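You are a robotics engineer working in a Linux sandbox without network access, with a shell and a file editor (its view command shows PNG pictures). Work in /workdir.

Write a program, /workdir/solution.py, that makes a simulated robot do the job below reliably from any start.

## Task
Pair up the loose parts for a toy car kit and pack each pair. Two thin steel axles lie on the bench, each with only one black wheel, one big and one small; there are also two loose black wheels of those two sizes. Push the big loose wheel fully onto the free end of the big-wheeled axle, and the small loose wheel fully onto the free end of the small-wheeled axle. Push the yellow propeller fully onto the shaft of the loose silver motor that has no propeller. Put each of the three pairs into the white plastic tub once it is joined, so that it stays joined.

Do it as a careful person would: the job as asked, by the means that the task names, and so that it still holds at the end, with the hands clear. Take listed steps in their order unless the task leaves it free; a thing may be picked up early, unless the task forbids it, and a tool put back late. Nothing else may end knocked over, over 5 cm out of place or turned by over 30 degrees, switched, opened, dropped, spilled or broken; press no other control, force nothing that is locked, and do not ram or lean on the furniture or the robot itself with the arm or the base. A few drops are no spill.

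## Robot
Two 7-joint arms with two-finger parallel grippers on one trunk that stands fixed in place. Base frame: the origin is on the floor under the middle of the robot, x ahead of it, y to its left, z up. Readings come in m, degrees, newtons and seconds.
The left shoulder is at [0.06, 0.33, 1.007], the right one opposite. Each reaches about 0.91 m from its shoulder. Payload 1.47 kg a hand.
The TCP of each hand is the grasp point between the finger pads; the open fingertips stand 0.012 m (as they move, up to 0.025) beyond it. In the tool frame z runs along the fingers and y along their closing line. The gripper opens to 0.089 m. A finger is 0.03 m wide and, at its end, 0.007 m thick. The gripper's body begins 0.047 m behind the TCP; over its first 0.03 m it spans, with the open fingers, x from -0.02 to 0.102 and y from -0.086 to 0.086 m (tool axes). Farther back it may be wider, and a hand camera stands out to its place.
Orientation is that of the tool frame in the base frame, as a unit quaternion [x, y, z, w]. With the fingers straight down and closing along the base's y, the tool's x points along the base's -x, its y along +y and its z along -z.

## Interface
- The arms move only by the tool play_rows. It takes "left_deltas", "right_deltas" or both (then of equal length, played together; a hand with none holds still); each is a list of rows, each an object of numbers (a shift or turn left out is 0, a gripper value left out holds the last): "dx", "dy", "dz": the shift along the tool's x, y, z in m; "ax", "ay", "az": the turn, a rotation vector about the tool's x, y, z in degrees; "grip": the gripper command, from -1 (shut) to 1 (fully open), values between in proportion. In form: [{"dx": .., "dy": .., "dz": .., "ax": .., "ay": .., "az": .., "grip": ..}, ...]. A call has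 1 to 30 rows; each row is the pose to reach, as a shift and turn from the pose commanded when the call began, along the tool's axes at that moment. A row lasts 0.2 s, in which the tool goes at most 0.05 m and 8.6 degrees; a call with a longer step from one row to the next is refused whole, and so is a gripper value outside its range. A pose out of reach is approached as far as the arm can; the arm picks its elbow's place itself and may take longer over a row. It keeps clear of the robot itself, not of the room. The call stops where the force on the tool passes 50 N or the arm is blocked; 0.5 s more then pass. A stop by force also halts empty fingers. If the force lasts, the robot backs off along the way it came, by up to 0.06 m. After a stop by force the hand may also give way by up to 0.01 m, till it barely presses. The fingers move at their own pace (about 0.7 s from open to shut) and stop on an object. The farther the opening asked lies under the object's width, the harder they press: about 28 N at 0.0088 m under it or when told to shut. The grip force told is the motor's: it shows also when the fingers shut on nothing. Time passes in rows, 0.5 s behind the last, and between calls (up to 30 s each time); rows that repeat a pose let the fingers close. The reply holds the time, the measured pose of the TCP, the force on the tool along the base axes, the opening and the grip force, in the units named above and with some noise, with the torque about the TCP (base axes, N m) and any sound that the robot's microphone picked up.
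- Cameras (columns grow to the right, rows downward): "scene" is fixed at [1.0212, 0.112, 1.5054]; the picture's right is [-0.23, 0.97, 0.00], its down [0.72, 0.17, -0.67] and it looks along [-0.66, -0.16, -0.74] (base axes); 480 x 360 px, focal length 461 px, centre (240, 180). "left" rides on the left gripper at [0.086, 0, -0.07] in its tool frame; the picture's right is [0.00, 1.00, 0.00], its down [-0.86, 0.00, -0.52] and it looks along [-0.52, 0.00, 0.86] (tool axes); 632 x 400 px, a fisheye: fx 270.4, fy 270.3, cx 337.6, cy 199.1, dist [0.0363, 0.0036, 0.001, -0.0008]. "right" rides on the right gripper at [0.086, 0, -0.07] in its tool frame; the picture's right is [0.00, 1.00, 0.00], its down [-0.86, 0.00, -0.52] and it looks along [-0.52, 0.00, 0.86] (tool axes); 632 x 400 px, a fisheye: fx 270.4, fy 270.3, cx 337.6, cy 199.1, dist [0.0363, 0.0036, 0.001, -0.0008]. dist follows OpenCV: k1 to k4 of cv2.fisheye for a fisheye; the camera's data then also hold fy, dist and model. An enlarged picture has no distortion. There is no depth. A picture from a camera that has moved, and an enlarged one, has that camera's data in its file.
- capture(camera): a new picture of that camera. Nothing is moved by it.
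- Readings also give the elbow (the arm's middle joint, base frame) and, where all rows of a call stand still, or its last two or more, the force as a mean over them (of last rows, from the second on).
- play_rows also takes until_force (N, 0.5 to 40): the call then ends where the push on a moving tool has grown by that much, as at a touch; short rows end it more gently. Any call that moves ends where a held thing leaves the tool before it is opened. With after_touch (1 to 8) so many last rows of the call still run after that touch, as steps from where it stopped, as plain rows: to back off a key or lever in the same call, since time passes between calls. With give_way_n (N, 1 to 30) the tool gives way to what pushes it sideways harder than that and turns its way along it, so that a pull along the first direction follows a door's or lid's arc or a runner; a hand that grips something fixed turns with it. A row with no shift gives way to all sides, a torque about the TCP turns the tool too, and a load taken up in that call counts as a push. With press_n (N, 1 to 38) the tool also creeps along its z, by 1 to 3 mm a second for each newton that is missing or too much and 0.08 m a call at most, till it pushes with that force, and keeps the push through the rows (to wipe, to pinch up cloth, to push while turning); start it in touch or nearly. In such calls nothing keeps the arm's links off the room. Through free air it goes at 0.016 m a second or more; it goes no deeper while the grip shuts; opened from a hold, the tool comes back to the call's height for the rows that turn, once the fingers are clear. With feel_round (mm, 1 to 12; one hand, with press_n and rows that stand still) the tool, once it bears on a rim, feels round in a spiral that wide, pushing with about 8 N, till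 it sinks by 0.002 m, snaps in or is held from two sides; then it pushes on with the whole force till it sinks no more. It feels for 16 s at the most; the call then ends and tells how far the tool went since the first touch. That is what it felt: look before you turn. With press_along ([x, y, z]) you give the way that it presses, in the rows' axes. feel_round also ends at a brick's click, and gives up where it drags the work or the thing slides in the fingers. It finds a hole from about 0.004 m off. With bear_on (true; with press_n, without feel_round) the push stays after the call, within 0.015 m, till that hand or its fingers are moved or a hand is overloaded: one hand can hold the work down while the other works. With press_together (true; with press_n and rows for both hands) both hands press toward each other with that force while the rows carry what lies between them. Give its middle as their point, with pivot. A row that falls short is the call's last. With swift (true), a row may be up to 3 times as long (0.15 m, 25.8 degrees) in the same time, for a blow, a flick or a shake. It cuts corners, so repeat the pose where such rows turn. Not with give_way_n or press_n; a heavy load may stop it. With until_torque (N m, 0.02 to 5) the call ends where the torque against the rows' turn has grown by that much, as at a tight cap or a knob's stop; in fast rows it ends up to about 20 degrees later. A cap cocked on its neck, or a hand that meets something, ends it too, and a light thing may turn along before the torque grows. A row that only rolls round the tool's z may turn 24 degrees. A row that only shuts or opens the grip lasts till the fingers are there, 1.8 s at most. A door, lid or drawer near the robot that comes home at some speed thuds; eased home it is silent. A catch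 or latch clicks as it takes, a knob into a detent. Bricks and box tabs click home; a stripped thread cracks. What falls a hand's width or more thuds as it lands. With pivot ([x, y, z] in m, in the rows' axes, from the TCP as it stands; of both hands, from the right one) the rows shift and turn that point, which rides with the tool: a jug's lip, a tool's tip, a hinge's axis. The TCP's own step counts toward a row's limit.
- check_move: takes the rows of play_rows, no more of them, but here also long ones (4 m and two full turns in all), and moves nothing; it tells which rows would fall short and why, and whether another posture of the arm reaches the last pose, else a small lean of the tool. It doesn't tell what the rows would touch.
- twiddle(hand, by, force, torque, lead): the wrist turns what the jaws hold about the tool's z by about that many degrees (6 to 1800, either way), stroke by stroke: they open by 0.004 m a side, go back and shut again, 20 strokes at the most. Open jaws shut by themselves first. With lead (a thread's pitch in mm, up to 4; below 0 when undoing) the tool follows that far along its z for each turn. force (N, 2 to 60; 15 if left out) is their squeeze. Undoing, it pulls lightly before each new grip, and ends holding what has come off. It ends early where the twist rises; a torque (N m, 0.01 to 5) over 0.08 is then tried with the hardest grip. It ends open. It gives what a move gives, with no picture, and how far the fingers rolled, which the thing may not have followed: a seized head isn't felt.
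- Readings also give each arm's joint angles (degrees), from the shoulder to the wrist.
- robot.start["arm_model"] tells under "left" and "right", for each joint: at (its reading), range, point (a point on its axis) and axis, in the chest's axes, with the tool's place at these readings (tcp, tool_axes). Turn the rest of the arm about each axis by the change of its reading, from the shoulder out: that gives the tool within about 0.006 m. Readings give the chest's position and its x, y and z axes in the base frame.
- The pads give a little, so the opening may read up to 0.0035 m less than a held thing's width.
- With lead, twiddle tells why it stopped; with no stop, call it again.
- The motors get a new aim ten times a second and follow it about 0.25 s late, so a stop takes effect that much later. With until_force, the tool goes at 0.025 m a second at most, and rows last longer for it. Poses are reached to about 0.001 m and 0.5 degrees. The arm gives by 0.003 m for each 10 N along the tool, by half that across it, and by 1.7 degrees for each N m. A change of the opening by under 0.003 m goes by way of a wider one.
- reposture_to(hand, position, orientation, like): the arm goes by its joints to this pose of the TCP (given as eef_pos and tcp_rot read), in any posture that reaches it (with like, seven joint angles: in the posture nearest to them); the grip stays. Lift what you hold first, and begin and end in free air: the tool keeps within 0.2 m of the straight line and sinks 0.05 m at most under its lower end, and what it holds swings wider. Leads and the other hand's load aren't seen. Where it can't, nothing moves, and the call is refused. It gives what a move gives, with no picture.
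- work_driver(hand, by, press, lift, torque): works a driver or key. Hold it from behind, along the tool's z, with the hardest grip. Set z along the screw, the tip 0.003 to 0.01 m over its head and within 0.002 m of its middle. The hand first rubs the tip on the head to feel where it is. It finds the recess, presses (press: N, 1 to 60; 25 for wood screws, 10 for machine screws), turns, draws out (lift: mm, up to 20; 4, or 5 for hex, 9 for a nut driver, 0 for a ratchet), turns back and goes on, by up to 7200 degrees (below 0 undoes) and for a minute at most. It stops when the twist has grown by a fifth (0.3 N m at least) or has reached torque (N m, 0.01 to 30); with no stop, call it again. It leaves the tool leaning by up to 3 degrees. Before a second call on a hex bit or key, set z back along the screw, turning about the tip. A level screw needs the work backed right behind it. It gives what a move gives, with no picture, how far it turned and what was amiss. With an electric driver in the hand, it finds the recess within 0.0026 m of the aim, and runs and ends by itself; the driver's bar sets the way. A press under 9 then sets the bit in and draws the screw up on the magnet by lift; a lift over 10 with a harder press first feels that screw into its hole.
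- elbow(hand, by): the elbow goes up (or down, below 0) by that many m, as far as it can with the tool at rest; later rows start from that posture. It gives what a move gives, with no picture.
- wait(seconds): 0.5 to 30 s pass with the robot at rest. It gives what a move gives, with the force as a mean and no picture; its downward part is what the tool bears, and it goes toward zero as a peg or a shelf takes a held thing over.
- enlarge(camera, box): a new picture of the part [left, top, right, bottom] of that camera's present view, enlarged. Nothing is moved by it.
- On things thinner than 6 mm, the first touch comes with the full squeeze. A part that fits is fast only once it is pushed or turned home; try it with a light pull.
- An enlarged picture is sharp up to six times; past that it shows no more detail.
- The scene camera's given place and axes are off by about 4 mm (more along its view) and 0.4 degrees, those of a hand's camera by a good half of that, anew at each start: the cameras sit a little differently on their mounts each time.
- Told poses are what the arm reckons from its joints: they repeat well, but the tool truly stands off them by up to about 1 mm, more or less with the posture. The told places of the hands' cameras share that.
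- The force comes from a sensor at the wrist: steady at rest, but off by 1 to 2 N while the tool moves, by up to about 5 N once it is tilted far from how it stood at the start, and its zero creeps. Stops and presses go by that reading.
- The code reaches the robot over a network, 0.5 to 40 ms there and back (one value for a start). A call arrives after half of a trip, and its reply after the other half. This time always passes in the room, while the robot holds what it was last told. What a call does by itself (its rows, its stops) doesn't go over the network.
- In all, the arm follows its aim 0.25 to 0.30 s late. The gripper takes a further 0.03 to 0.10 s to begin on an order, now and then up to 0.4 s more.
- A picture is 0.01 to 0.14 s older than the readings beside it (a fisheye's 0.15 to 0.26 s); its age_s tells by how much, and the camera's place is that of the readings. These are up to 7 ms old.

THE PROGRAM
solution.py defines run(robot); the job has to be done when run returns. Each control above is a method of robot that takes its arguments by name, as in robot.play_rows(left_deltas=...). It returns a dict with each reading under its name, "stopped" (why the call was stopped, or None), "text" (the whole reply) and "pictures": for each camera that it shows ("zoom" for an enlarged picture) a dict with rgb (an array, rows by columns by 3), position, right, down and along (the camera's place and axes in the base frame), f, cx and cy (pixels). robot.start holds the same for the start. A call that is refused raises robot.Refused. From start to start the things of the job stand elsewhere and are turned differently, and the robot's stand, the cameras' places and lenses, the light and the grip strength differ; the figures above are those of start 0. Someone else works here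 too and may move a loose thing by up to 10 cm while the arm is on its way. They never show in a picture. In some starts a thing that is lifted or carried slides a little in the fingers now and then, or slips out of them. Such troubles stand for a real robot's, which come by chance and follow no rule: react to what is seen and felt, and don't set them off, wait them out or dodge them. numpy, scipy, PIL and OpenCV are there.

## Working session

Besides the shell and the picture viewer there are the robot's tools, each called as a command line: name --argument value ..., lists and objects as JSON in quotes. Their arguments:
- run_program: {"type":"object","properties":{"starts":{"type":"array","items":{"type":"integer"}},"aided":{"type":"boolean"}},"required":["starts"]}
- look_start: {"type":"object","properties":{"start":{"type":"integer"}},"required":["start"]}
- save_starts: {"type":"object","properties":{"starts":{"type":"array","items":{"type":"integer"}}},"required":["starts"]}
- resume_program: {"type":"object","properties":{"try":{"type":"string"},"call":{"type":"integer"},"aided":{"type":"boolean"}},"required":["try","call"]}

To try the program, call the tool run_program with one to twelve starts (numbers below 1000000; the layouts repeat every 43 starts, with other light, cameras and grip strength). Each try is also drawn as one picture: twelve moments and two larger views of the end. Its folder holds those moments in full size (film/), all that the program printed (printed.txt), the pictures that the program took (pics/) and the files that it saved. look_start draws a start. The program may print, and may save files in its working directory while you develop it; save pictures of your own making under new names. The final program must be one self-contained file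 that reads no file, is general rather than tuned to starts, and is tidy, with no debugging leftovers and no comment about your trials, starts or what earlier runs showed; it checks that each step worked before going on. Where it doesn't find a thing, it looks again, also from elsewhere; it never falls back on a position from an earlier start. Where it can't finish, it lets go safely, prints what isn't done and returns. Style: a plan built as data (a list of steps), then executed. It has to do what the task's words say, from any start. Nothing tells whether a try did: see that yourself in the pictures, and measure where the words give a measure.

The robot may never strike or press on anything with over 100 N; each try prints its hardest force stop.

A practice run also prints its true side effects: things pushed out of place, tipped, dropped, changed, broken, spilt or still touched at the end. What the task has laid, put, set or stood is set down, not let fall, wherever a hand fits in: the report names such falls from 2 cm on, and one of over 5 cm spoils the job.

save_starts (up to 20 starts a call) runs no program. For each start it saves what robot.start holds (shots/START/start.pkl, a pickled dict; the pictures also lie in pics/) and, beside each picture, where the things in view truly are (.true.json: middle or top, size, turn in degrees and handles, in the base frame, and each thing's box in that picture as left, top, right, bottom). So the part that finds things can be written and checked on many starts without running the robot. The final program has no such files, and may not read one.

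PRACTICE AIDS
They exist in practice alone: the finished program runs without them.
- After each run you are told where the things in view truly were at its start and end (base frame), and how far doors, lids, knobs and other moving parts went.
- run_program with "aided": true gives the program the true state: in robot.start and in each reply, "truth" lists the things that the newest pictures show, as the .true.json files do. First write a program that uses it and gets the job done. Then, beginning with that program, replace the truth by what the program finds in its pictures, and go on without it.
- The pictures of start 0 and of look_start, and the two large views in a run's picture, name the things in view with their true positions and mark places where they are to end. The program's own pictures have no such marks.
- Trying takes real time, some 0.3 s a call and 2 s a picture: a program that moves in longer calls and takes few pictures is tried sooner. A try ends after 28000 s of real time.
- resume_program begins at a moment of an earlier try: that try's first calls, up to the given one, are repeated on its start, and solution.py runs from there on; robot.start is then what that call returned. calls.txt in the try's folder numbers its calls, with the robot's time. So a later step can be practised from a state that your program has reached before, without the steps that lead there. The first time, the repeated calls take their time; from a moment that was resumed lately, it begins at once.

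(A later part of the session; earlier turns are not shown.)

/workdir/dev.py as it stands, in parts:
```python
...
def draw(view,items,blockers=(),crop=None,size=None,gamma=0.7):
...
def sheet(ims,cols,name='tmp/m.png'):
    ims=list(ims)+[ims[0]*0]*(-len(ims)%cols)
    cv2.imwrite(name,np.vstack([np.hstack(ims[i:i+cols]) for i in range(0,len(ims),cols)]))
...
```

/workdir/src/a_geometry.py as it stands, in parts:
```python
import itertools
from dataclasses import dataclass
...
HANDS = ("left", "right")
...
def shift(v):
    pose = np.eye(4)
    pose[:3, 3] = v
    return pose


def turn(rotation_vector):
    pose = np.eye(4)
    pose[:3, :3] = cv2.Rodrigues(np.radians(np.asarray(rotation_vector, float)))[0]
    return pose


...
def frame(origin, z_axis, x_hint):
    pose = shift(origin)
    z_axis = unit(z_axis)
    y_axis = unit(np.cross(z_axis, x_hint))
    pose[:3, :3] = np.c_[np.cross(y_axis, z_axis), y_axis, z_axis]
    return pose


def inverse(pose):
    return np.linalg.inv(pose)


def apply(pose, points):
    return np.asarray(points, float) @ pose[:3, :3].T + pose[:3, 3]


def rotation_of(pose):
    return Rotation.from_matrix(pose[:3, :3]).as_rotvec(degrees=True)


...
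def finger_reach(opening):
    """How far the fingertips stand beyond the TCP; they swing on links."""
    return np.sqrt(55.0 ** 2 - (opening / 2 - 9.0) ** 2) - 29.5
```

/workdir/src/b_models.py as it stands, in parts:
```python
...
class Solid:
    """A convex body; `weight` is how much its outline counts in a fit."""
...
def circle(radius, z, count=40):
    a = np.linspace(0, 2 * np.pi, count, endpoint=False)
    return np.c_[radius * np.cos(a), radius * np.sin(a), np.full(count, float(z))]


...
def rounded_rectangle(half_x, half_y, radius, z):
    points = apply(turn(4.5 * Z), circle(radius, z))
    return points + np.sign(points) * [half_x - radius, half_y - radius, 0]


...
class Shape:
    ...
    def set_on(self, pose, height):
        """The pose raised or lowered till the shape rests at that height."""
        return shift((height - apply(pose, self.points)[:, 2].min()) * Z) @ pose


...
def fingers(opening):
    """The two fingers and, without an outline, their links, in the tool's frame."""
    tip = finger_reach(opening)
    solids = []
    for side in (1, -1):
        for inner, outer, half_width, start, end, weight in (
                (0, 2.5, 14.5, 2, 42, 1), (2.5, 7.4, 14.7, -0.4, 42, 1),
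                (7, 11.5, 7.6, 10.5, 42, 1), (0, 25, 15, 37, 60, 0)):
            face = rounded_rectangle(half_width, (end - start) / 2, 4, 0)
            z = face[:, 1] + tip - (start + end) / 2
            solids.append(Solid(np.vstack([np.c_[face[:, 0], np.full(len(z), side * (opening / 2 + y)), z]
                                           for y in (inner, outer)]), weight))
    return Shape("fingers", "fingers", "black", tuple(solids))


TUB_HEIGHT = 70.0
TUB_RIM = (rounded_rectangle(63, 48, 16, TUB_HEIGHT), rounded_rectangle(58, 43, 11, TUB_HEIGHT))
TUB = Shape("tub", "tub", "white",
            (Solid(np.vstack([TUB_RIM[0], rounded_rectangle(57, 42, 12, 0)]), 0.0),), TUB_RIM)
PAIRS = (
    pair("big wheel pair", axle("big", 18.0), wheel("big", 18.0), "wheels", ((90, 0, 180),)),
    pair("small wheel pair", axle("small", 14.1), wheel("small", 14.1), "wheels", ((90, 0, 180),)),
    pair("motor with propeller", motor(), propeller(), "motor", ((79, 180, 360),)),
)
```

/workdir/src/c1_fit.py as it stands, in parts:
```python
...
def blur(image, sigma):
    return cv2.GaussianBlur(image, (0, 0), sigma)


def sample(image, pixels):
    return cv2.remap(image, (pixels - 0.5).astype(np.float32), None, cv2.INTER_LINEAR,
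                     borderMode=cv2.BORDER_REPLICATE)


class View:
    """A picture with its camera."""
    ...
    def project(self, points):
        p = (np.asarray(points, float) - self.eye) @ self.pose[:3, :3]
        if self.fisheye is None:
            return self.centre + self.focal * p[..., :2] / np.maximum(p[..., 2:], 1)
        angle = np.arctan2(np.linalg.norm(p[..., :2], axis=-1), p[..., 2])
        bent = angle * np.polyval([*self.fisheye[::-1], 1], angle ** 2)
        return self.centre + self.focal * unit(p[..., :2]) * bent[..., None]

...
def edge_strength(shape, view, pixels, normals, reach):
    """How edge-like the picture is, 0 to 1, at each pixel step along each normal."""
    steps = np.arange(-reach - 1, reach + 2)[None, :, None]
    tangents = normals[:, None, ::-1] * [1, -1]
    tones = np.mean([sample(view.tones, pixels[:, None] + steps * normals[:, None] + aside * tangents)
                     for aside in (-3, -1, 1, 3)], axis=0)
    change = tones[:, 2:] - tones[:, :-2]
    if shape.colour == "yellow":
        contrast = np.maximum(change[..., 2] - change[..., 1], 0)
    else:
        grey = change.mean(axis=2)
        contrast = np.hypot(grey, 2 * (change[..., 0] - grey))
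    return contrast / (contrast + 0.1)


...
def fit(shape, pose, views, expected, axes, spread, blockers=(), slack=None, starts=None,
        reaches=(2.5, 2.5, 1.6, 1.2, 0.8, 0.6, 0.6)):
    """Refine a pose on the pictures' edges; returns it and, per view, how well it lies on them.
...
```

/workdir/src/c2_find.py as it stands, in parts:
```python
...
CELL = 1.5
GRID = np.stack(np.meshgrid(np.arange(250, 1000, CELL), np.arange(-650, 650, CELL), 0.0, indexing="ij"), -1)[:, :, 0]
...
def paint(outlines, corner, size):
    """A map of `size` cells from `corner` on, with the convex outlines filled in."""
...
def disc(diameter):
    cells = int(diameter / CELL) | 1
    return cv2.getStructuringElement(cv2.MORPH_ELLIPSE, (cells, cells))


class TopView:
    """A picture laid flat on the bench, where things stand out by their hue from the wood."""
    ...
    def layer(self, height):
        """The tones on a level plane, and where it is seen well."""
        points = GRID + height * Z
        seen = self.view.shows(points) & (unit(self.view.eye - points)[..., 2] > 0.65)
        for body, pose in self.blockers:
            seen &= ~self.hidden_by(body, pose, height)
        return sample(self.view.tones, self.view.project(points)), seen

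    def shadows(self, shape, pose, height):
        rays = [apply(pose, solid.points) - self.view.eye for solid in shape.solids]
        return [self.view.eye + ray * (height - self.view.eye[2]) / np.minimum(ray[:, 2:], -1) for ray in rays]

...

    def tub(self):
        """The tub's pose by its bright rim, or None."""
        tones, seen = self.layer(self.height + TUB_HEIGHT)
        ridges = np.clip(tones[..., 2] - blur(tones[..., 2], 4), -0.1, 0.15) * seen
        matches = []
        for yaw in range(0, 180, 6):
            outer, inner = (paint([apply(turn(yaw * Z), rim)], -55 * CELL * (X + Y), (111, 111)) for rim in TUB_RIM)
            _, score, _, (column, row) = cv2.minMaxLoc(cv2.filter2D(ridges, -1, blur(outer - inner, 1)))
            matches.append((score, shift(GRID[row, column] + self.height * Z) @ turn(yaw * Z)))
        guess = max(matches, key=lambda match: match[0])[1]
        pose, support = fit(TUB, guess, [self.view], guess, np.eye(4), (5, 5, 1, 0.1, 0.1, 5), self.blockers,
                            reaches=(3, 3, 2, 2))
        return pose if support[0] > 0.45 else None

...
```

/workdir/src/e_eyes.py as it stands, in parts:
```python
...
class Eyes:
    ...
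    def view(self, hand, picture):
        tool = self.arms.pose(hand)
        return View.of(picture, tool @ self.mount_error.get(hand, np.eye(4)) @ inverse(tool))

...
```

run_program --starts '[1,2,4,6]' --aided true

```text
start 1: the program ran to its end; ended at 35 s after 34 calls; force stops 0; side effects: none; picture: runs/013_start1/film.png
truly, at the start (base frame, m): big wheel set middle [0.598, 0.1, 0.798], turned -90.0 degrees; tub for flat batteries middle [0.583, -0.255, 0.815], turned -126.0 degrees; small wheel set middle [0.647, -0.1, 0.794], turned -90.0 degrees; can motor middle [0.637, 0.22, 0.794], turned -90.0 degrees; big pull-off wheel middle [0.54, -0.02, 0.785], turned -90.0 degrees; small pull-off wheel middle [0.54, 0.2, 0.785], turned -90.0 degrees
truly, at the end (base frame, m): big wheel set middle [0.598, 0.1, 0.798], turned -90.0 degrees; tub for flat batteries middle [0.583, -0.255, 0.815], turned -126.0 degrees; small wheel set middle [0.647, -0.1, 0.794], turned -90.0 degrees; can motor middle [0.637, 0.22, 0.794], turned -90.0 degrees; small pull-off wheel middle [0.54, 0.2, 0.785], turned -90.0 degrees; big pull-off wheel middle [0.54, -0.02, 0.785], turned -90.0 degrees; yellow propeller middle [0.682, 0.005, 0.785], turned -90.0 degrees; red switch rocker middle [0.79, 0.085, 0.793], turned to -12.0 degrees (shut -12.0, open 12.0); red rocker switch middle [0.792, 0.085, 0.787], turned -75.0 degrees; fan car middle [0.824, 0.367, 0.82], turned -139.0 degrees; battery clip middle [0.803, 0.399, 0.806], turned -139.0 degrees; front car wheels middle [0.804, 0.387, 0.794], turned to -0.1 degrees (shut 0.0, open 360.0); pink car propeller middle [0.86, 0.341, 0.831], turned to -0.0 degrees (shut 0.0, open 360.0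); rear car wheels middle [0.834, 0.36, 0.798], turned to -0.1 degrees (shut 0.0, open 360.0); battery test key middle [0.86, 0.06, 0.811], slid to -0.0 (shut 0.0, open 0.003); kitchen scale tare button middle [0.779, -0.29, 0.799], slid to -0.0 (shut 0.0, open 0.002)
truly, parts that move: battery test key slides from 0 (shut) to 3 (open) mm: -0 at the start, -0 to -0 on the way, -0 at the end; pink car propeller turns from 0 (shut) to 360 (open) degrees: -0 at the start, -0 to -0 on the way, -0 at the end; front car wheels turns from 0 (shut) to 360 (open) degrees: -0.1 at the start, -0.1 to -0.1 on the way, -0.1 at the end; rear car wheels turns from 0 (shut) to 360 (open) degrees: -0.1 at the start, -0.1 to -0.1 on the way, -0.1 at the end; tester needle turns from 0 (shut) to 80 (open) degrees: 0 at the start, 0 to 0 on the way, 0 at the end; kitchen scale tare button slides from 0 (shut) to 2 (open) mm: -0 at the start, -0 to -0 on the way, -0 at the end; red switch rocker turns from -12 (shut) to 12 (open) degrees: -12 at the start, -12 to -12 on the way, -12 at the end

start 2: the program ran to its end; ended at 13 s after 20 calls; force stops 0; side effects: none; picture: runs/013_start2/film.png
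truly, at the start (base frame, m): big wheel set middle [0.598, 0.15, 0.798], turned -90.0 degrees; tub for flat batteries middle [0.606, -0.212, 0.815], turned 156.0 degrees; small wheel set middle [0.647, -0.05, 0.794], turned -90.0 degrees; can motor middle [0.637, 0.27, 0.794], turned -90.0 degrees; big pull-off wheel middle [0.54, 0.03, 0.785], turned -90.0 degrees; small pull-off wheel middle [0.54, 0.25, 0.785], turned -90.0 degrees
truly, at the end (base frame, m): big wheel set middle [0.598, 0.15, 0.798], turned -90.0 degrees; tub for flat batteries middle [0.606, -0.212, 0.815], turned 156.0 degrees; small wheel set middle [0.647, -0.05, 0.794], turned -90.0 degrees; can motor middle [0.637, 0.27, 0.794], turned -90.0 degrees; small pull-off wheel middle [0.54, 0.25, 0.785], turned -90.0 degrees; big pull-off wheel middle [0.54, 0.03, 0.785], turned -90.0 degrees; yellow propeller middle [0.682, 0.055, 0.785], turned -90.0 degrees; kitchen scale tare button middle [0.779, -0.24, 0.799], slid to -0.0 (shut 0.0, open 0.002); red switch rocker middle [0.79, 0.135, 0.793], turned to -12.0 degrees (shut -12.0, open 12.0); red rocker switch middle [0.792, 0.135, 0.787], turned -75.0 degrees; battery test key middle [0.86, 0.11, 0.811], slid to -0.0 (shut 0.0, open 0.003); kitchen scale middle [0.865, -0.185, 0.789], turned -90.0 degrees; battery tester middle [0.88, 0.07, 0.795], turned -90.0 degrees; fan car middle [0.824, 0.417, 0.82], turned -139.0 degrees; pink car propeller middle [0.86, 0.391, 0.831], turned to -0.0 degrees (shut 0.0, open 360.0); front car wheels middle [0.804, 0.437, 0.794], turned to -0.1 degrees (shut 0.0, open 360.0)
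truly, parts that move: pink car propeller turns from 0 (shut) to 360 (open) degrees: -0 at the start, -0 to -0 on the way, -0 at the end; front car wheels turns from 0 (shut) to 360 (open) degrees: -0.1 at the start, -0.1 to -0.1 on the way, -0.1 at the end; rear car wheels turns from 0 (shut) to 360 (open) degrees: -0.1 at the start, -0.1 to -0.1 on the way, -0.1 at the end; tester needle turns from 0 (shut) to 80 (open) degrees: 0 at the start, 0 to 0 on the way, 0 at the end; kitchen scale tare button slides from 0 (shut) to 2 (open) mm: -0 at the start, -0 to -0 on the way, -0 at the end; battery test key slides from 0 (shut) to 3 (open) mm: -0 at the start, -0 to -0 on the way, -0 at the end; red switch rocker turns from -12 (shut) to 12 (open) degrees: -12 at the start, -12 to -12 on the way, -12 at the end

start 4: the program ran to its end; ended at 35 s after 34 calls; force stops 0; side effects: none; picture: runs/013_start4/film.png
truly, at the start (base frame, m): big wheel set middle [0.598, 0.1, 0.798], turned -90.0 degrees; tub for flat batteries middle [0.542, -0.256, 0.815], turned -19.0 degrees; small wheel set middle [0.647, -0.1, 0.794], turned -90.0 degrees; can motor middle [0.637, 0.22, 0.794], turned -90.0 degrees; small pull-off wheel middle [0.54, 0.2, 0.785], turned -90.0 degrees; big pull-off wheel middle [0.54, -0.02, 0.785], turned -90.0 degrees
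truly, at the end (base frame, m): big wheel set middle [0.598, 0.1, 0.798], turned -90.0 degrees; tub for flat batteries middle [0.542, -0.256, 0.815], turned -19.0 degrees; small wheel set middle [0.647, -0.1, 0.794], turned -90.0 degrees; can motor middle [0.637, 0.22, 0.794], turned -90.0 degrees; small pull-off wheel middle [0.54, 0.2, 0.785], turned -90.0 degrees; big pull-off wheel middle [0.54, -0.02, 0.785], turned -90.0 degrees; yellow propeller middle [0.682, 0.005, 0.785], turned -90.0 degrees; red switch rocker middle [0.79, 0.085, 0.793], turned to -12.0 degrees (shut -12.0, open 12.0); red rocker switch middle [0.792, 0.085, 0.787], turned -75.0 degrees; fan car middle [0.824, 0.367, 0.82], turned -139.0 degrees; battery clip middle [0.803, 0.399, 0.806], turned -139.0 degrees; front car wheels middle [0.804, 0.387, 0.794], turned to -0.1 degrees (shut 0.0, open 360.0); pink car propeller middle [0.86, 0.341, 0.831], turned to -0.0 degrees (shut 0.0, open 360.0); rear car wheels middle [0.834, 0.36, 0.798], turned to -0.1 degrees (shut 0.0, open 360.0); battery test key middle [0.86, 0.06, 0.811], slid to -0.0 (shut 0.0, open 0.003); tester needle middle [0.867, -0.001, 0.807], turned to 0.0 degrees (shut 0.0, open 80.0)
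truly, parts that move: pink car propeller turns from 0 (shut) to 360 (open) degrees: -0 at the start, -0 to -0 on the way, -0 at the end; front car wheels turns from 0 (shut) to 360 (open) degrees: -0.1 at the start, -0.1 to -0.1 on the way, -0.1 at the end; rear car wheels turns from 0 (shut) to 360 (open) degrees: -0.1 at the start, -0.1 to -0.1 on the way, -0.1 at the end; battery test key slides from 0 (shut) to 3 (open) mm: -0 at the start, -0 to -0 on the way, -0 at the end; tester needle turns from 0 (shut) to 80 (open) degrees: 0 at the start, 0 to 0 on the way, 0 at the end; kitchen scale tare button slides from 0 (shut) to 2 (open) mm: -0 at the start, -0 to -0 on the way, -0 at the end; red switch rocker turns from -12 (shut) to 12 (open) degrees: -12 at the start, -12 to -12 on the way, -12 at the end

start 6: the program ran to its end; ended at 13 s after 20 calls; force stops 0; side effects: none; picture: runs/013_start6/film.png
truly, at the start (base frame, m): big wheel set middle [0.548, 0.1, 0.798], turned -90.0 degrees; tub for flat batteries middle [0.605, -0.296, 0.815], turned 111.0 degrees; small wheel set middle [0.597, -0.1, 0.794], turned -90.0 degrees; can motor middle [0.587, 0.22, 0.794], turned -90.0 degrees; small pull-off wheel middle [0.49, 0.2, 0.785], turned -90.0 degrees; big pull-off wheel middle [0.49, -0.02, 0.785], turned -90.0 degrees
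truly, at the end (base frame, m): big wheel set middle [0.548, 0.1, 0.798], turned -90.0 degrees; tub for flat batteries middle [0.605, -0.296, 0.815], turned 111.0 degrees; small wheel set middle [0.597, -0.1, 0.794], turned -90.0 degrees; can motor middle [0.587, 0.22, 0.794], turned -90.0 degrees; small pull-off wheel middle [0.49, 0.2, 0.785], turned -90.0 degrees; big pull-off wheel middle [0.49, -0.02, 0.785], turned -90.0 degrees; yellow propeller middle [0.632, 0.005, 0.785], turned -90.0 degrees; kitchen scale tare button middle [0.729, -0.29, 0.799], slid to -0.0 (shut 0.0, open 0.002); red switch rocker middle [0.74, 0.085, 0.793], turned to -12.0 degrees (shut -12.0, open 12.0); red rocker switch middle [0.742, 0.085, 0.787], turned -75.0 degrees; battery test key middle [0.81, 0.06, 0.811], slid to -0.0 (shut 0.0, open 0.003); kitchen scale middle [0.815, -0.235, 0.789], turned -90.0 degrees; fan car middle [0.774, 0.367, 0.82], turned -139.0 degrees; pink car propeller middle [0.81, 0.341, 0.831], turned to -0.0 degrees (shut 0.0, open 360.0); battery clip middle [0.753, 0.399, 0.806], turned -139.0 degrees; front car wheels middle [0.754, 0.387, 0.794], turned to -0.1 degrees (shut 0.0, open 360.0)
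truly, parts that move: battery test key slides from 0 (shut) to 3 (open) mm: -0 at the start, -0 to -0 on the way, -0 at the end; pink car propeller turns from 0 (shut) to 360 (open) degrees: -0 at the start, -0 to -0 on the way, -0 at the end; front car wheels turns from 0 (shut) to 360 (open) degrees: -0.1 at the start, -0.1 to -0.1 on the way, -0.1 at the end; rear car wheels turns from 0 (shut) to 360 (open) degrees: -0.1 at the start, -0.1 to -0.1 on the way, -0.1 at the end; red switch rocker turns from -12 (shut) to 12 (open) degrees: -12 at the start, -12 to -12 on the way, -12 at the end; tester needle turns from 0 (shut) to 80 (open) degrees: 0 at the start, 0 to 0 on the way, 0 at the end; kitchen scale tare button slides from 0 (shut) to 2 (open) mm: -0 at the start, -0 to -0 on the way, -0 at the end
```

```bash
cd /workdir && cat runs/013*/log.txt; cat > t3.py <<'E'
from dev import *
ims=[]
for s in (1,2,4,6):
    D=pickle.load(open(f'runs/013_start{s}/data.pkl','rb'))
    for h in HANDS:
        v,w,seen,tool=D['cal'+h]; 
        if (s,h) in ((1,'left'),(2,'right'),(4,'right'),(6,'left')): ims.append(draw(View(*v),[(fingers(w),seen)],size=400,gamma=.55))
D=pickle.load(open(f'runs/013_start4/data.pkl','rb'))
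for k in ('hand0','hand28','side','front'):
    v,tool,w=D[k]; v=View(*v)
    a=np.arange(-100,100,.5); zz=np.arange(-170,30,.5)
    A,B=np.meshgrid(a,zz)
    P=np.dstack([A+40,A*0,B]) if k=='side' else np.dstack([A*0+(90 if k=='front' else 0),A,B])
    im=sample(v.rgb[...,::-1].copy(),v.project(apply(tool,P))); im=((im/255.)**.55*255).astype('u1')
    for i in range(0,400,40):
        for j in range(20,400,40): cv2.circle(im,(i,j),1,(0,255,0),-1)
    ims.append(im)
sheet(ims,4)
E
python t3.py
```

```text
h0 784.0
left [-2.77 -0.06  1.18] [-0.12 -0.02 -0.06] [0.79] 5.6
right [-2.76  0.94  2.49] [-0.03 -0.02 -0.05] [0.78] 9.9
h1 781.0
[ 560.   -204.29 1062.34]
h0 787.0
left [ 1.78  0.33 -1.86] [-0.01  0.    0.  ] [0.75] 5.7
right [-0.99  1.26 -1.11] [0.17 0.   0.03] [0.76] 9.4
h1 783.0
h0 781.0
left [-1.52 -0.76 -1.93] [ 0.08  0.01 -0.08] [0.74] 5.4
right [ 0.67 -3.21 -0.81] [-0.07  0.01  0.08] [0.76] 9.8
h1 780.0
[ 560.   -204.29 1062.34]
h0 786.0
left [-4.01  0.17  0.31] [-0.14 -0.01 -0.08] [0.77] 5.6
right [-3.46  0.26  1.74] [ 0.03 -0.   -0.03] [0.75] 9.8
h1 781.0
```

View /workdir/tmp/m.png

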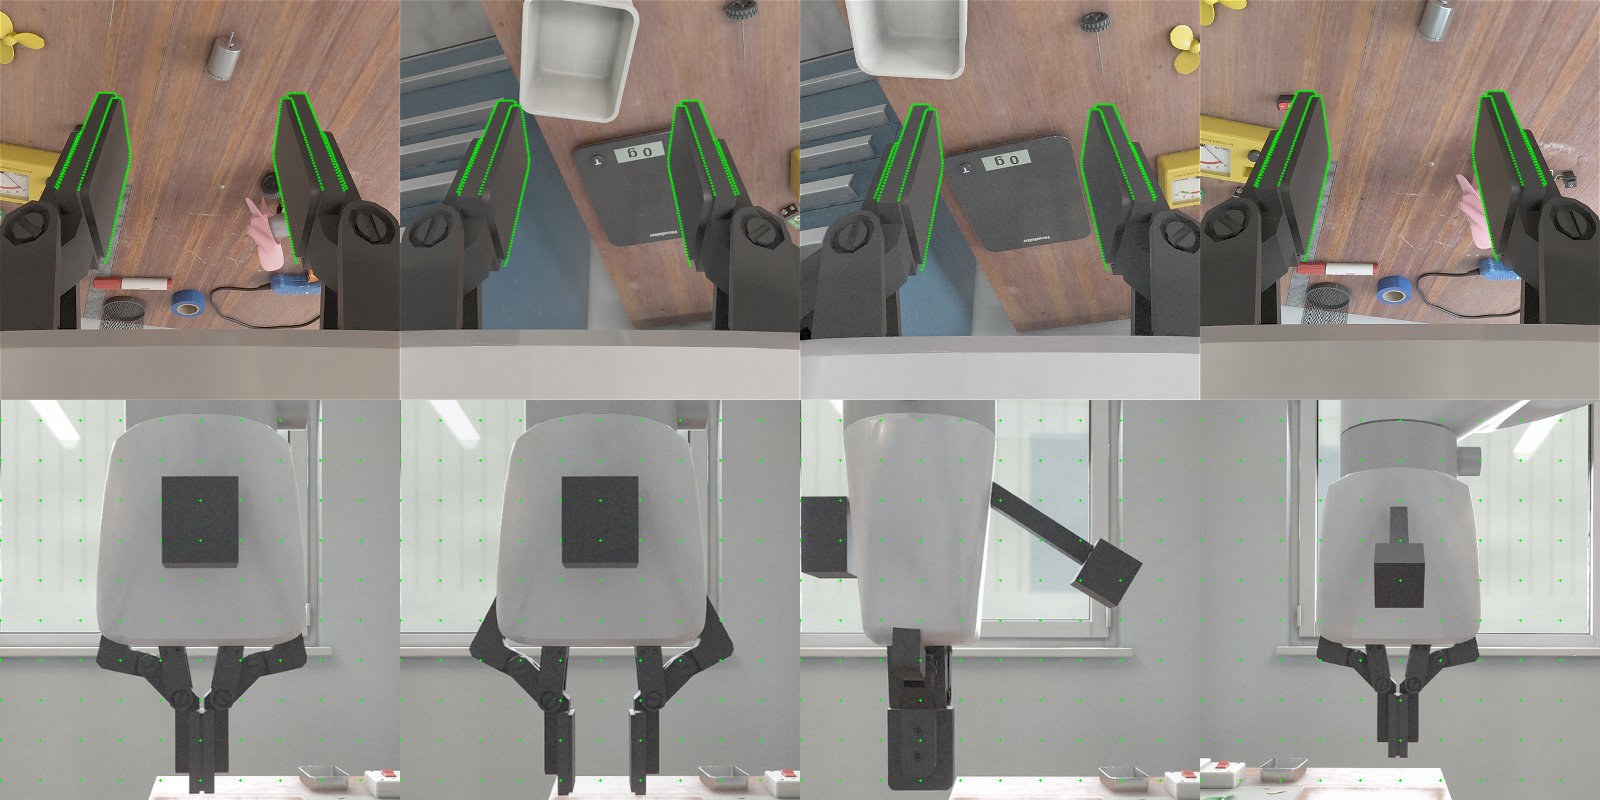

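```bash
cd /workdir && python - <<'E'
s=open('src/c2_find.py').read()
a=s.index('    def tub(self):')
s=s[:a]+'''    def rim(self):
        """Where a bright ring of the tub's size shows best: how clearly, and the tub's pose there."""
        tones, seen = self.layer(self.height + TUB_HEIGHT)
        ridges = np.clip(tones[..., 2] - blur(tones[..., 2], 4), -0.1, 0.15) * seen
        matches = []
        for yaw in range(0, 180, 6):
            outer, inner = (paint([apply(turn(yaw * Z), rim)], -55 * CELL * (X + Y), (111, 111)) for rim in TUB_RIM)
            ring = blur(outer - inner, 1)
            _, score, _, (column, row) = cv2.minMaxLoc(cv2.filter2D(ridges, -1, ring / ring.sum()))
            matches.append((score, shift(GRID[row, column] + self.height * Z) @ turn(yaw * Z)))
        return max(matches, key=lambda match: match[0])

    def blobs(self):
        """Patches of about a part's size that are wholly in view, as (middle, cells)."""
        count, labels, stats, centres = cv2.connectedComponentsWithStats(self.covered)
        cut_off = np.unique(labels[cv2.erode(self.seen.astype(np.uint8), disc(6)) == 0])
        return [(GRID[0, 0] + [*CELL * centres[k, ::-1], self.height], labels == k) for k in range(1, count)
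                if k not in cut_off and 150 < stats[k, cv2.CC_STAT_AREA] * CELL ** 2 < 6000]

    def match(self, shape, spot, cover):
        """The shape's best way to lie near the spot: the area it explains, how cleanly, and its pose."""
        best, play = (0, 0, None), 16
        ray = spot - self.view.eye
        for tilt, roll, period in shape.rests:
            for yaw in np.arange(0, period, 3):
                pose = shape.set_on(turn(yaw * Z) @ turn(tilt * Y) @ turn(roll * Z), self.height)
                pose[:3, 3] = self.view.eye + ray * (pose[2, 3] - self.view.eye[2]) / ray[2]
                outlines = self.shadows(shape, pose, self.height)
                cells = ((np.vstack(outlines) - GRID[0, 0])[:, :2] / CELL).astype(int)
                low, high = cells.min(axis=0) - 5, cells.max(axis=0) + 7
                if (low < play).any() or (high + play > cover.shape).any():
                    continue
                model = blur(paint(outlines, GRID[tuple(low)], high - low), 0.7)
                window = cover[low[0] - play:high[0] + play, low[1] - play:high[1] + play]
                _, overlap, _, (column, row) = cv2.minMaxLoc(cv2.matchTemplate(window, model, cv2.TM_CCORR))
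                area = (model ** 2).sum()
                if 2 * overlap - area > best[0]:
                    misfit = window[row:row + model.shape[0], column:column + model.shape[1]] - model
                    misfit = (misfit[cv2.dilate(model, disc(14)) > 0.2] ** 2).sum()
                    moved = shift(CELL * np.array([row - play, column - play, 0]))
                    best = (2 * overlap - area, 1 - misfit / area, moved @ pose)
        return best

    def recognise(self, near, shapes):
        """Which of the shapes lies near that point, and its pose; or None."""
        blobs = [blob for blob in self.blobs() if np.linalg.norm(blob[0] - near) < 45]
        if not blobs:
            return None
        spot, cells = min(blobs, key=lambda blob: np.linalg.norm(blob[0] - near))
        _, green, blue = self.tones[cells].T
        share = {"yellow": np.mean(green - blue > 0.35), "black": np.mean(green < -0.1),
                 "silver": np.mean((green - blue < 0.1) & (blue > 0))}
        cover = np.clip(1.15 * self.unlike / np.percentile(self.unlike[cells], 25) - 0.15, 0, 1)
        cover = blur(cover.astype(np.float32), 0.7)
        matches = [(*self.match(shape, spot, cover), shape) for shape in shapes if share[shape.colour] > 0.15]
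        _, clean, guess, shape = max(matches, key=lambda match: match[0], default=(0, 0, None, None))
        self.debug = matches, share, None
        if clean < 0.75:
            return None
        pose, support = fit(shape, guess, [self.view], guess, np.eye(4), (3, 3, 1, 2, 2, 4), self.blockers)
        self.debug = matches, share, support
        return (shape, pose) if support[0] > 0.5 else None


'''
open('src/c2_find.py','w').write(s)
E
cat > t3.py <<'E'
from dev import *
NAMES={'big loose wheel':'big pull-off wheel','small loose wheel':'small pull-off wheel','big-wheeled axle':'big wheel set','small-wheeled axle':'small wheel set','motor':'can motor','propeller':'yellow propeller','tub':'tub for flat batteries'}
shapes=[s for p in PAIRS for s in (p.shaft,p.hub,p.whole)]
BA=pickle.load(open('tmp/ba6.pkl','rb')); C=frame([86,0,-70],[-.52,0,.86],Y)
for h in HANDS: print(h,(C@shift(BA[h][:3])@turn(BA[h][3:6])@inverse(C))[:3,3])
ims=[]
for s in (1,2,4,6):
    D=pickle.load(open(f'runs/013_start{s}/data.pkl','rb')); T=D['truth']; bl=[(fingers(88.7),t) for t in D['tools']]
    for v in D['wide']:
        tv=TopView(View(*v),780,bl); print(s,'rim',round(tv.rim()[0],3),[b[0][:2].round().tolist() for b in tv.blobs()])
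    for n in T:
        if n not in D: continue
        v=View(*D[n]); c=np.array(T[n]['centre'])*1000; t=time.time(); tv=TopView(v,780,bl)
        if 'tub' in n:
            sc,g=tv.rim(); p,su=fit(TUB,g,[v],g,np.eye(4),(5,5,1,.1,.1,5),bl); print('  tub',round(sc,3),su,p[:3,3]-c); continue
        r=tv.recognise(c,shapes); m=sorted(tv.debug[0],key=lambda m:-m[0]) if hasattr(tv,'debug') else []
        print('  ',n,round(time.time()-t,1),r and (r[0].name,r[1][:3,3]-c,r[1][:3,2]),m and tv.debug[2],[(x[3].name,int(x[0]),round(float(x[1]),2)) for x in m[:2]])
E
python t3.py
```

```text
left [-4.31  0.79 -0.1 ]
right [-4.    0.43  2.67]
1 rim 0.029 [[542.0, -24.0], [542.0, 201.0], [576.0, 96.0], [628.0, -112.0], [654.0, 224.0], [683.0, -4.0], [806.0, 82.0]]
1 rim 0.124 [[541.0, -18.0], [576.0, 116.0], [626.0, -98.0], [684.0, 1.0]]
   big wheel set 0.7 ('big-wheeled axle', array([-29.56,  -0.32,   0.04]), array([1., 0., 0.])) [0.76] [('big-wheeled axle', 292, 0.96), ('big loose wheel', 280, 0.98)]
  tub 0.118 [0.59] [ -0.35  -0.09 -35.04]
   small wheel set 0.5 ('small-wheeled axle', array([-29.25,   0.05,   0.41]), array([ 1.,  0., -0.])) [0.74] [('small-wheeled axle', 271, 0.98), ('small loose wheel', 250, 0.97)]
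   can motor 0.3 ('motor', array([4.02, 0.03, 0.64]), array([-1.,  0.,  0.])) [0.86] [('motor', 394, 0.87), ('motor with propeller', 88, 0.55)]
   big pull-off wheel 0.5 ('big loose wheel', array([-0.71, -0.06,  0.07]), array([-0.09, -0.  , -1.  ])) [0.91] [('big loose wheel', 473, 0.99), ('big-wheeled axle', 439, 0.92)]
   small pull-off wheel 0.5 ('small loose wheel', array([-0.53, -0.28,  0.33]), array([ 0.03, -0.04, -1.  ])) [0.85] [('small loose wheel', 287, 0.99), ('small-wheeled axle', 243, 0.77)]
2 rim 0.024 [[543.0, 27.0], [543.0, 252.0], [578.0, 150.0], [630.0, -60.0], [656.0, 278.0], [686.0, 46.0], [808.0, 134.0]]
2 rim 0.124 [[542.0, 35.0], [578.0, 174.0], [628.0, -44.0], [686.0, 54.0]]
   big wheel set 0.7 ('big-wheeled axle', array([-28.14,  -0.23,   0.16]), array([1., 0., 0.])) [0.69] [('big-wheeled axle', 304, 0.96), ('big loose wheel', 266, 0.96)]
  tub 0.112 [0.73] [  0.34   0.95 -34.51]
   small wheel set 0.5 ('small-wheeled axle', array([-28.53,   1.04,   0.91]), array([ 1.  ,  0.  , -0.01])) [0.94] [('small-wheeled axle', 259, 0.96), ('small loose wheel', 245, 0.97)]
   can motor 0.3 ('motor', array([5.55, 0.23, 1.03]), array([-1.,  0.,  0.])) [0.73] [('motor', 328, 0.81), ('motor with propeller', 61, 0.57)]
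   big pull-off wheel 0.5 ('big loose wheel', array([ 1.73, -0.61, -0.13]), array([-0.04,  0.04, -1.  ])) [0.92] [('big loose wheel', 470, 1.0), ('big-wheeled axle', 431, 0.91)]
   small pull-off wheel 0.5 ('small loose wheel', array([ 0.69, -0.33,  1.06]), array([ 0.02,  0.02, -1.  ])) [0.87] [('small loose wheel', 289, 0.99), ('small-wheeled axle', 253, 0.86)]
4 rim 0.027 [[540.0, -22.0], [541.0, 202.0], [575.0, 98.0], [625.0, -109.0], [652.0, 225.0], [681.0, -3.0], [800.0, 84.0]]
4 rim 0.126 [[541.0, -18.0], [576.0, 115.0], [627.0, -97.0], [684.0, 1.0]]
   big wheel set 0.7 ('big-wheeled axle', array([-30.38,   0.59,  -0.4 ]), array([ 1., -0.,  0.])) [0.68] [('big-wheeled axle', 288, 0.96), ('big loose wheel', 260, 0.96)]
  tub 0.121 [0.62] [  0.46  -0.38 -35.18]
   small wheel set 0.5 ('small-wheeled axle', array([-28.85,  -0.35,   0.64]), array([ 1.  ,  0.  , -0.01])) [0.95] [('small-wheeled axle', 268, 0.98), ('small loose wheel', 250, 0.98)]
   can motor 0.3 ('motor', array([3.61, 0.61, 0.1 ]), array([-1.  ,  0.01,  0.  ])) [0.85] [('motor', 402, 0.88), ('motor with propeller', 97, 0.55)]
   small pull-off wheel 0.5 ('small loose wheel', array([-1.01,  0.52,  0.17]), array([ 0.03, -0.04, -1.  ])) [0.87] [('small loose wheel', 286, 0.99), ('small-wheeled axle', 244, 0.76)]
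   big pull-off wheel 0.5 ('big loose wheel', array([-0.02, -0.22, -0.77]), array([-0.07, -0.01, -1.  ])) [0.94] [('big loose wheel', 471, 0.99), ('big-wheeled axle', 439, 0.93)]
6 rim 0.033 [[490.0, -24.0], [491.0, 200.0], [523.0, 96.0], [574.0, -112.0], [600.0, 224.0], [631.0, -5.0], [744.0, 375.0], [751.0, 82.0]]
6 rim 0.118 [[491.0, -18.0], [523.0, 118.0], [574.0, -98.0], [634.0, 1.0]]
   big wheel set 0.7 ('big-wheeled axle', array([-29.81,  -1.16,  -0.2 ]), array([ 1., -0., -0.])) [0.66] [('big-wheeled axle', 186, 0.94), ('big loose wheel', 176, 0.95)]
  tub 0.112 [0.28] [ -4.47   2.04 -31.27]
   small wheel set 0.7 ('small-wheeled axle', array([-28.9 ,  -0.71,   0.6 ]), array([ 1.  , -0.  , -0.01])) [0.89] [('small-wheeled axle', 207, 0.96), ('small loose wheel', 189, 0.96)]
   can motor 0.3 ('motor', array([ 4.52, -0.85, -0.69]), array([-1.  , -0.  ,  0.01])) [0.72] [('motor', 354, 0.86), ('motor with propeller', 108, 0.6)]
   small pull-off wheel 0.5 ('small loose wheel', array([-0.29, -0.95, -0.5 ]), array([ 0.05, -0.  , -1.  ])) [0.84] [('small loose wheel', 278, 0.99), ('small-wheeled axle', 211, 0.7)]
   big pull-off wheel 0.7 ('big loose wheel', array([ 0.12, -0.04, -1.33]), array([-0.05, -0.01, -1.  ])) [0.8] [('big loose wheel', 451, 0.99), ('big-wheeled axle', 414, 0.9)]
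```

```bash
cd /workdir && cat > t4.py <<'E'
from dev import *
ims=[];i2=[]
for s in (1,2,4,6):
    D=pickle.load(open(f'runs/013_start{s}/data.pkl','rb')); T=D['truth']; bl=[(fingers(88.7),t) for t in D['tools']]
    n='tub for flat batteries'
    v=View(*D[n]); c=np.array(T[n]['centre'])*1000; tv=TopView(v,780,bl)
    sc,g=tv.rim(); p,su=fit(TUB,g,[v],g,np.eye(4),(5,5,1,.1,.1,5),bl); print('  tub',round(sc,3),su,g[:3,3]-c,p[:3,3]-c,rotation_of(g),rotation_of(p),T[n]['yaw'])
    ims.append(draw(v,[(TUB,p)],bl,crop=1.2,size=400,gamma=1))
sheet(ims,4)
E
python t4.py
```

```text
  tub 0.118 [0.59] [ -1.5   1.  -35. ] [ -0.35  -0.09 -35.04] [ 0.  0. 54.] [-0.08 -0.01 54.03] -126.0
  tub 0.112 [0.73] [ -0.5   1.5 -35. ] [  0.34   0.95 -34.51] [  0.   0. 156.] [ -0.15  -0.03 156.35] 156.0
  tub 0.121 [0.62] [ -1.   2. -35.] [  0.46  -0.38 -35.18] [  0.   0. 162.] [ -0.18  -0.04 161.16] -19.0
  tub 0.112 [0.28] [ -2.5   1.5 -35. ] [ -4.47   2.04 -31.27] [  0.   0. 114.] [ -0.11   0.1  114.34] 111.0
```

View /workdir/tmp/m.png

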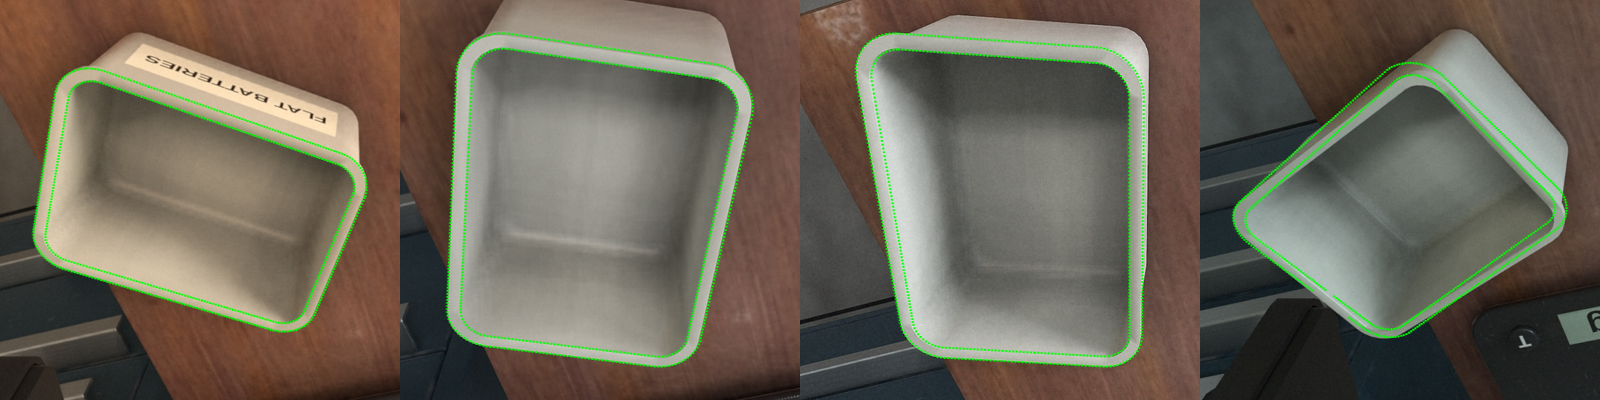

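```bash
cd /workdir && python - <<'E'
def sub(f,a,b):
    s=open(f).read(); assert s.count(a)==1,(f,a,s.count(a)); open(f,'w').write(s.replace(a,b))
sub('src/c1_fit.py','''    else:
        grey = change''','''    elif shape.colour == "white":
        contrast = 2 * np.maximum(change.mean(axis=2), 0)
    else:
        grey = change''')
sub('src/b_models.py','rounded_rectangle(58, 43, 11, TUB_HEIGHT))','rounded_rectangle(58, 43, 11, TUB_HEIGHT)[::-1])')
sub('src/b_models.py','rounded_rectangle(57, 42, 12, 0)','rounded_rectangle(60, 45, 13, 0)')
sub('src/b_models.py','''    """The two fingers and, without an outline, their links, in the tool's frame."""
    tip = finger_reach(opening)
    solids = []
''','''    """The two fingers and, without an outline, their links and the palm, in the tool's frame."""
    tip = finger_reach(opening)
    solids = [Solid(list(itertools.product((-29, 29), (-50, 50), (-47, -65))), 0)]
''')
sub('src/b_models.py','''TUB_HEIGHT = 70.0
''','''@functools.lru_cache(maxsize=None)
def hand_points(opening):
    """Points spread over the hand and its camera, in the tool's frame."""
    tip, half = finger_reach(opening), opening / 2
    tiers = ((-15, 15, half, half + 7.5, tip), (-8, 8, half, half + 12, tip - 10),
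             (-15, 15, half, half + 19, tip - 44), (-15, 15, half, half + 30, tip - 55),
             (-14, 2, half, 51 + 0.3 * opening, -35), (-14, 2, half, 52 + 0.45 * opening, -41),
             (-28, 28, 0, 50, -47), (35, 103, 0, 13, -56), (-70, 112, 0, 18, -80),
             (-36, 36, 0, 50, -110), (-42, 42, 0, 50, -160), (-50, 50, 0, 50, -220))
    return np.array([(x, side * y, z) for back, front, inner, outer, z in tiers for side in (1, -1)
                     for x in np.linspace(back, front, int((front - back) / 8) + 2)
                     for y in np.linspace(inner, outer, int((outer - inner) / 8) + 2)])


TUB_HEIGHT = 70.0
''')
sub('src/a_geometry.py','import itertools','import functools\nimport itertools')
sub('src/c2_find.py','''                if 2 * overlap - area > best[0]:''','''                explained = 2.5 * overlap - area
                if explained > best[0]:''')
sub('src/c2_find.py','best = (2 * overlap - area,','best = (explained,')
sub('src/c2_find.py','clean < 0.75','clean < 0.7')
sub('src/c2_find.py','range(0, 180, 6)','range(0, 180, 4)')
E
cat > ed.py <<'E'
import glob
def sub(a,b):
    hits=[f for f in glob.glob('/workdir/src/*.py') if a in open(f).read()]
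    assert len(hits)==1 and open(hits[0]).read().count(a)==1,(a,hits)
    s=open(hits[0]).read(); open(hits[0],'w').write(s.replace(a,b))
E
python t4.py
```

```text
  tub 0.114 [0.62] [ -1.5   1.  -35. ] [ -0.39  -0.05 -35.05] [ 0.  0. 56.] [-0.05  0.01 54.03] -126.0
  tub 0.112 [0.81] [ -0.5   1.5 -35. ] [  0.32   0.9  -34.53] [  0.   0. 156.] [ -0.14  -0.05 156.37] 156.0
  tub 0.122 [0.62] [ -1.   2. -35.] [  0.43  -0.34 -35.17] [  0.   0. 160.] [ -0.15  -0.04 161.14] -19.0
  tub 0.117 [0.6] [ -2.5   3.  -35. ] [ -2.01   3.2  -34.29] [  0.   0. 112.] [ -0.     0.17 110.99] 111.0
```

```bash
cd /workdir && ls src && wc -l src/*.py && sed -n 1,62p src/c2_find.py
```

```text
a_geometry.py
b_models.py
c1_fit.py
c2_find.py
d_motion.py
e_eyes.py
   84 src/a_geometry.py
  155 src/b_models.py
  165 src/c1_fit.py
  132 src/c2_find.py
  134 src/d_motion.py
   45 src/e_eyes.py
  715 total
# ------------------------------------------------ finding things on the bench

CELL = 1.5
GRID = np.stack(np.meshgrid(np.arange(250, 1000, CELL), np.arange(-650, 650, CELL), 0.0, indexing="ij"), -1)[:, :, 0]


def bench_height(first, second):
    """The height at which two views of the bench's grain agree best."""
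    ground = GRID[::3, ::3]

    def agreement(height):
        seen = first.shows(ground + height * Z) & second.shows(ground + height * Z)
        a, b = (sample(view.tones[..., 1], view.project(ground + height * Z)) for view in (first, second))
        a, b = (np.tanh(20 * (tone - blur(tone, 3)))[seen] for tone in (a, b))
        return a @ b / np.sqrt((a @ a) * (b @ b) + 1e4)

    coarse = max(np.arange(600, first.eye[2] - 200, 5), key=agreement)
    return float(max(coarse + np.arange(-4, 5), key=agreement))


def paint(outlines, corner, size):
    """A map of `size` cells from `corner` on, with the convex outlines filled in."""
    fine = np.zeros(3 * np.array(size), np.uint8)
    for points in outlines:
        corners = 16 * (3 * (points - corner)[:, 1::-1] / CELL + 1)
        cv2.fillConvexPoly(fine, cv2.convexHull(corners.astype(np.int32)), 255, shift=4)
    return cv2.resize(fine, (size[1], size[0]), interpolation=cv2.INTER_AREA).astype(np.float32) / 255


def disc(diameter):
    cells = int(diameter / CELL) | 1
    return cv2.getStructuringElement(cv2.MORPH_ELLIPSE, (cells, cells))


class TopView:
    """A picture laid flat on the bench, where things stand out by their hue from the wood."""

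    def __init__(self, view, height, blockers):
        self.view, self.height, self.blockers = view, height, blockers
        self.tones, self.seen = self.layer(height)
        hue = -np.diff(self.tones, axis=2)
        shown = hue[self.seen]
        wood = np.median(shown[shown[:, 0] >= np.percentile(shown[:, 0], 65)], axis=0)
        bare = (self.seen & (np.linalg.norm(hue - wood, axis=2) < 0.18)).astype(np.float32)
        nearby = blur(self.tones * bare[..., None], 12) / np.maximum(blur(bare, 12), 1e-3)[..., None]
        self.tones -= nearby
        self.unlike = np.linalg.norm(np.diff(self.tones, axis=2), axis=2)
        self.unlike[blur(bare, 12) < 0.05] = 0.3
        self.unlike[~self.seen] = 0
        self.covered = cv2.morphologyEx((self.unlike > 0.13).astype(np.uint8), cv2.MORPH_OPEN, disc(8))

    def layer(self, height):
        """The tones on a level plane, and where it is seen well."""
        points = GRID + height * Z
        seen = self.view.shows(points) & (unit(self.view.eye - points)[..., 2] > 0.65)
        for body, pose in self.blockers:
            seen &= ~self.hidden_by(body, pose, height)
        return sample(self.view.tones, self.view.project(points)), seen

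    def shadows(self, shape, pose, height):
        rays = [apply(pose, solid.points) - self.view.eye for solid in shape.solids]
        return [self.view.eye + ray * (height - self.view.eye[2]) / np.minimum(ray[:, 2:], -1) for ray in rays]
```

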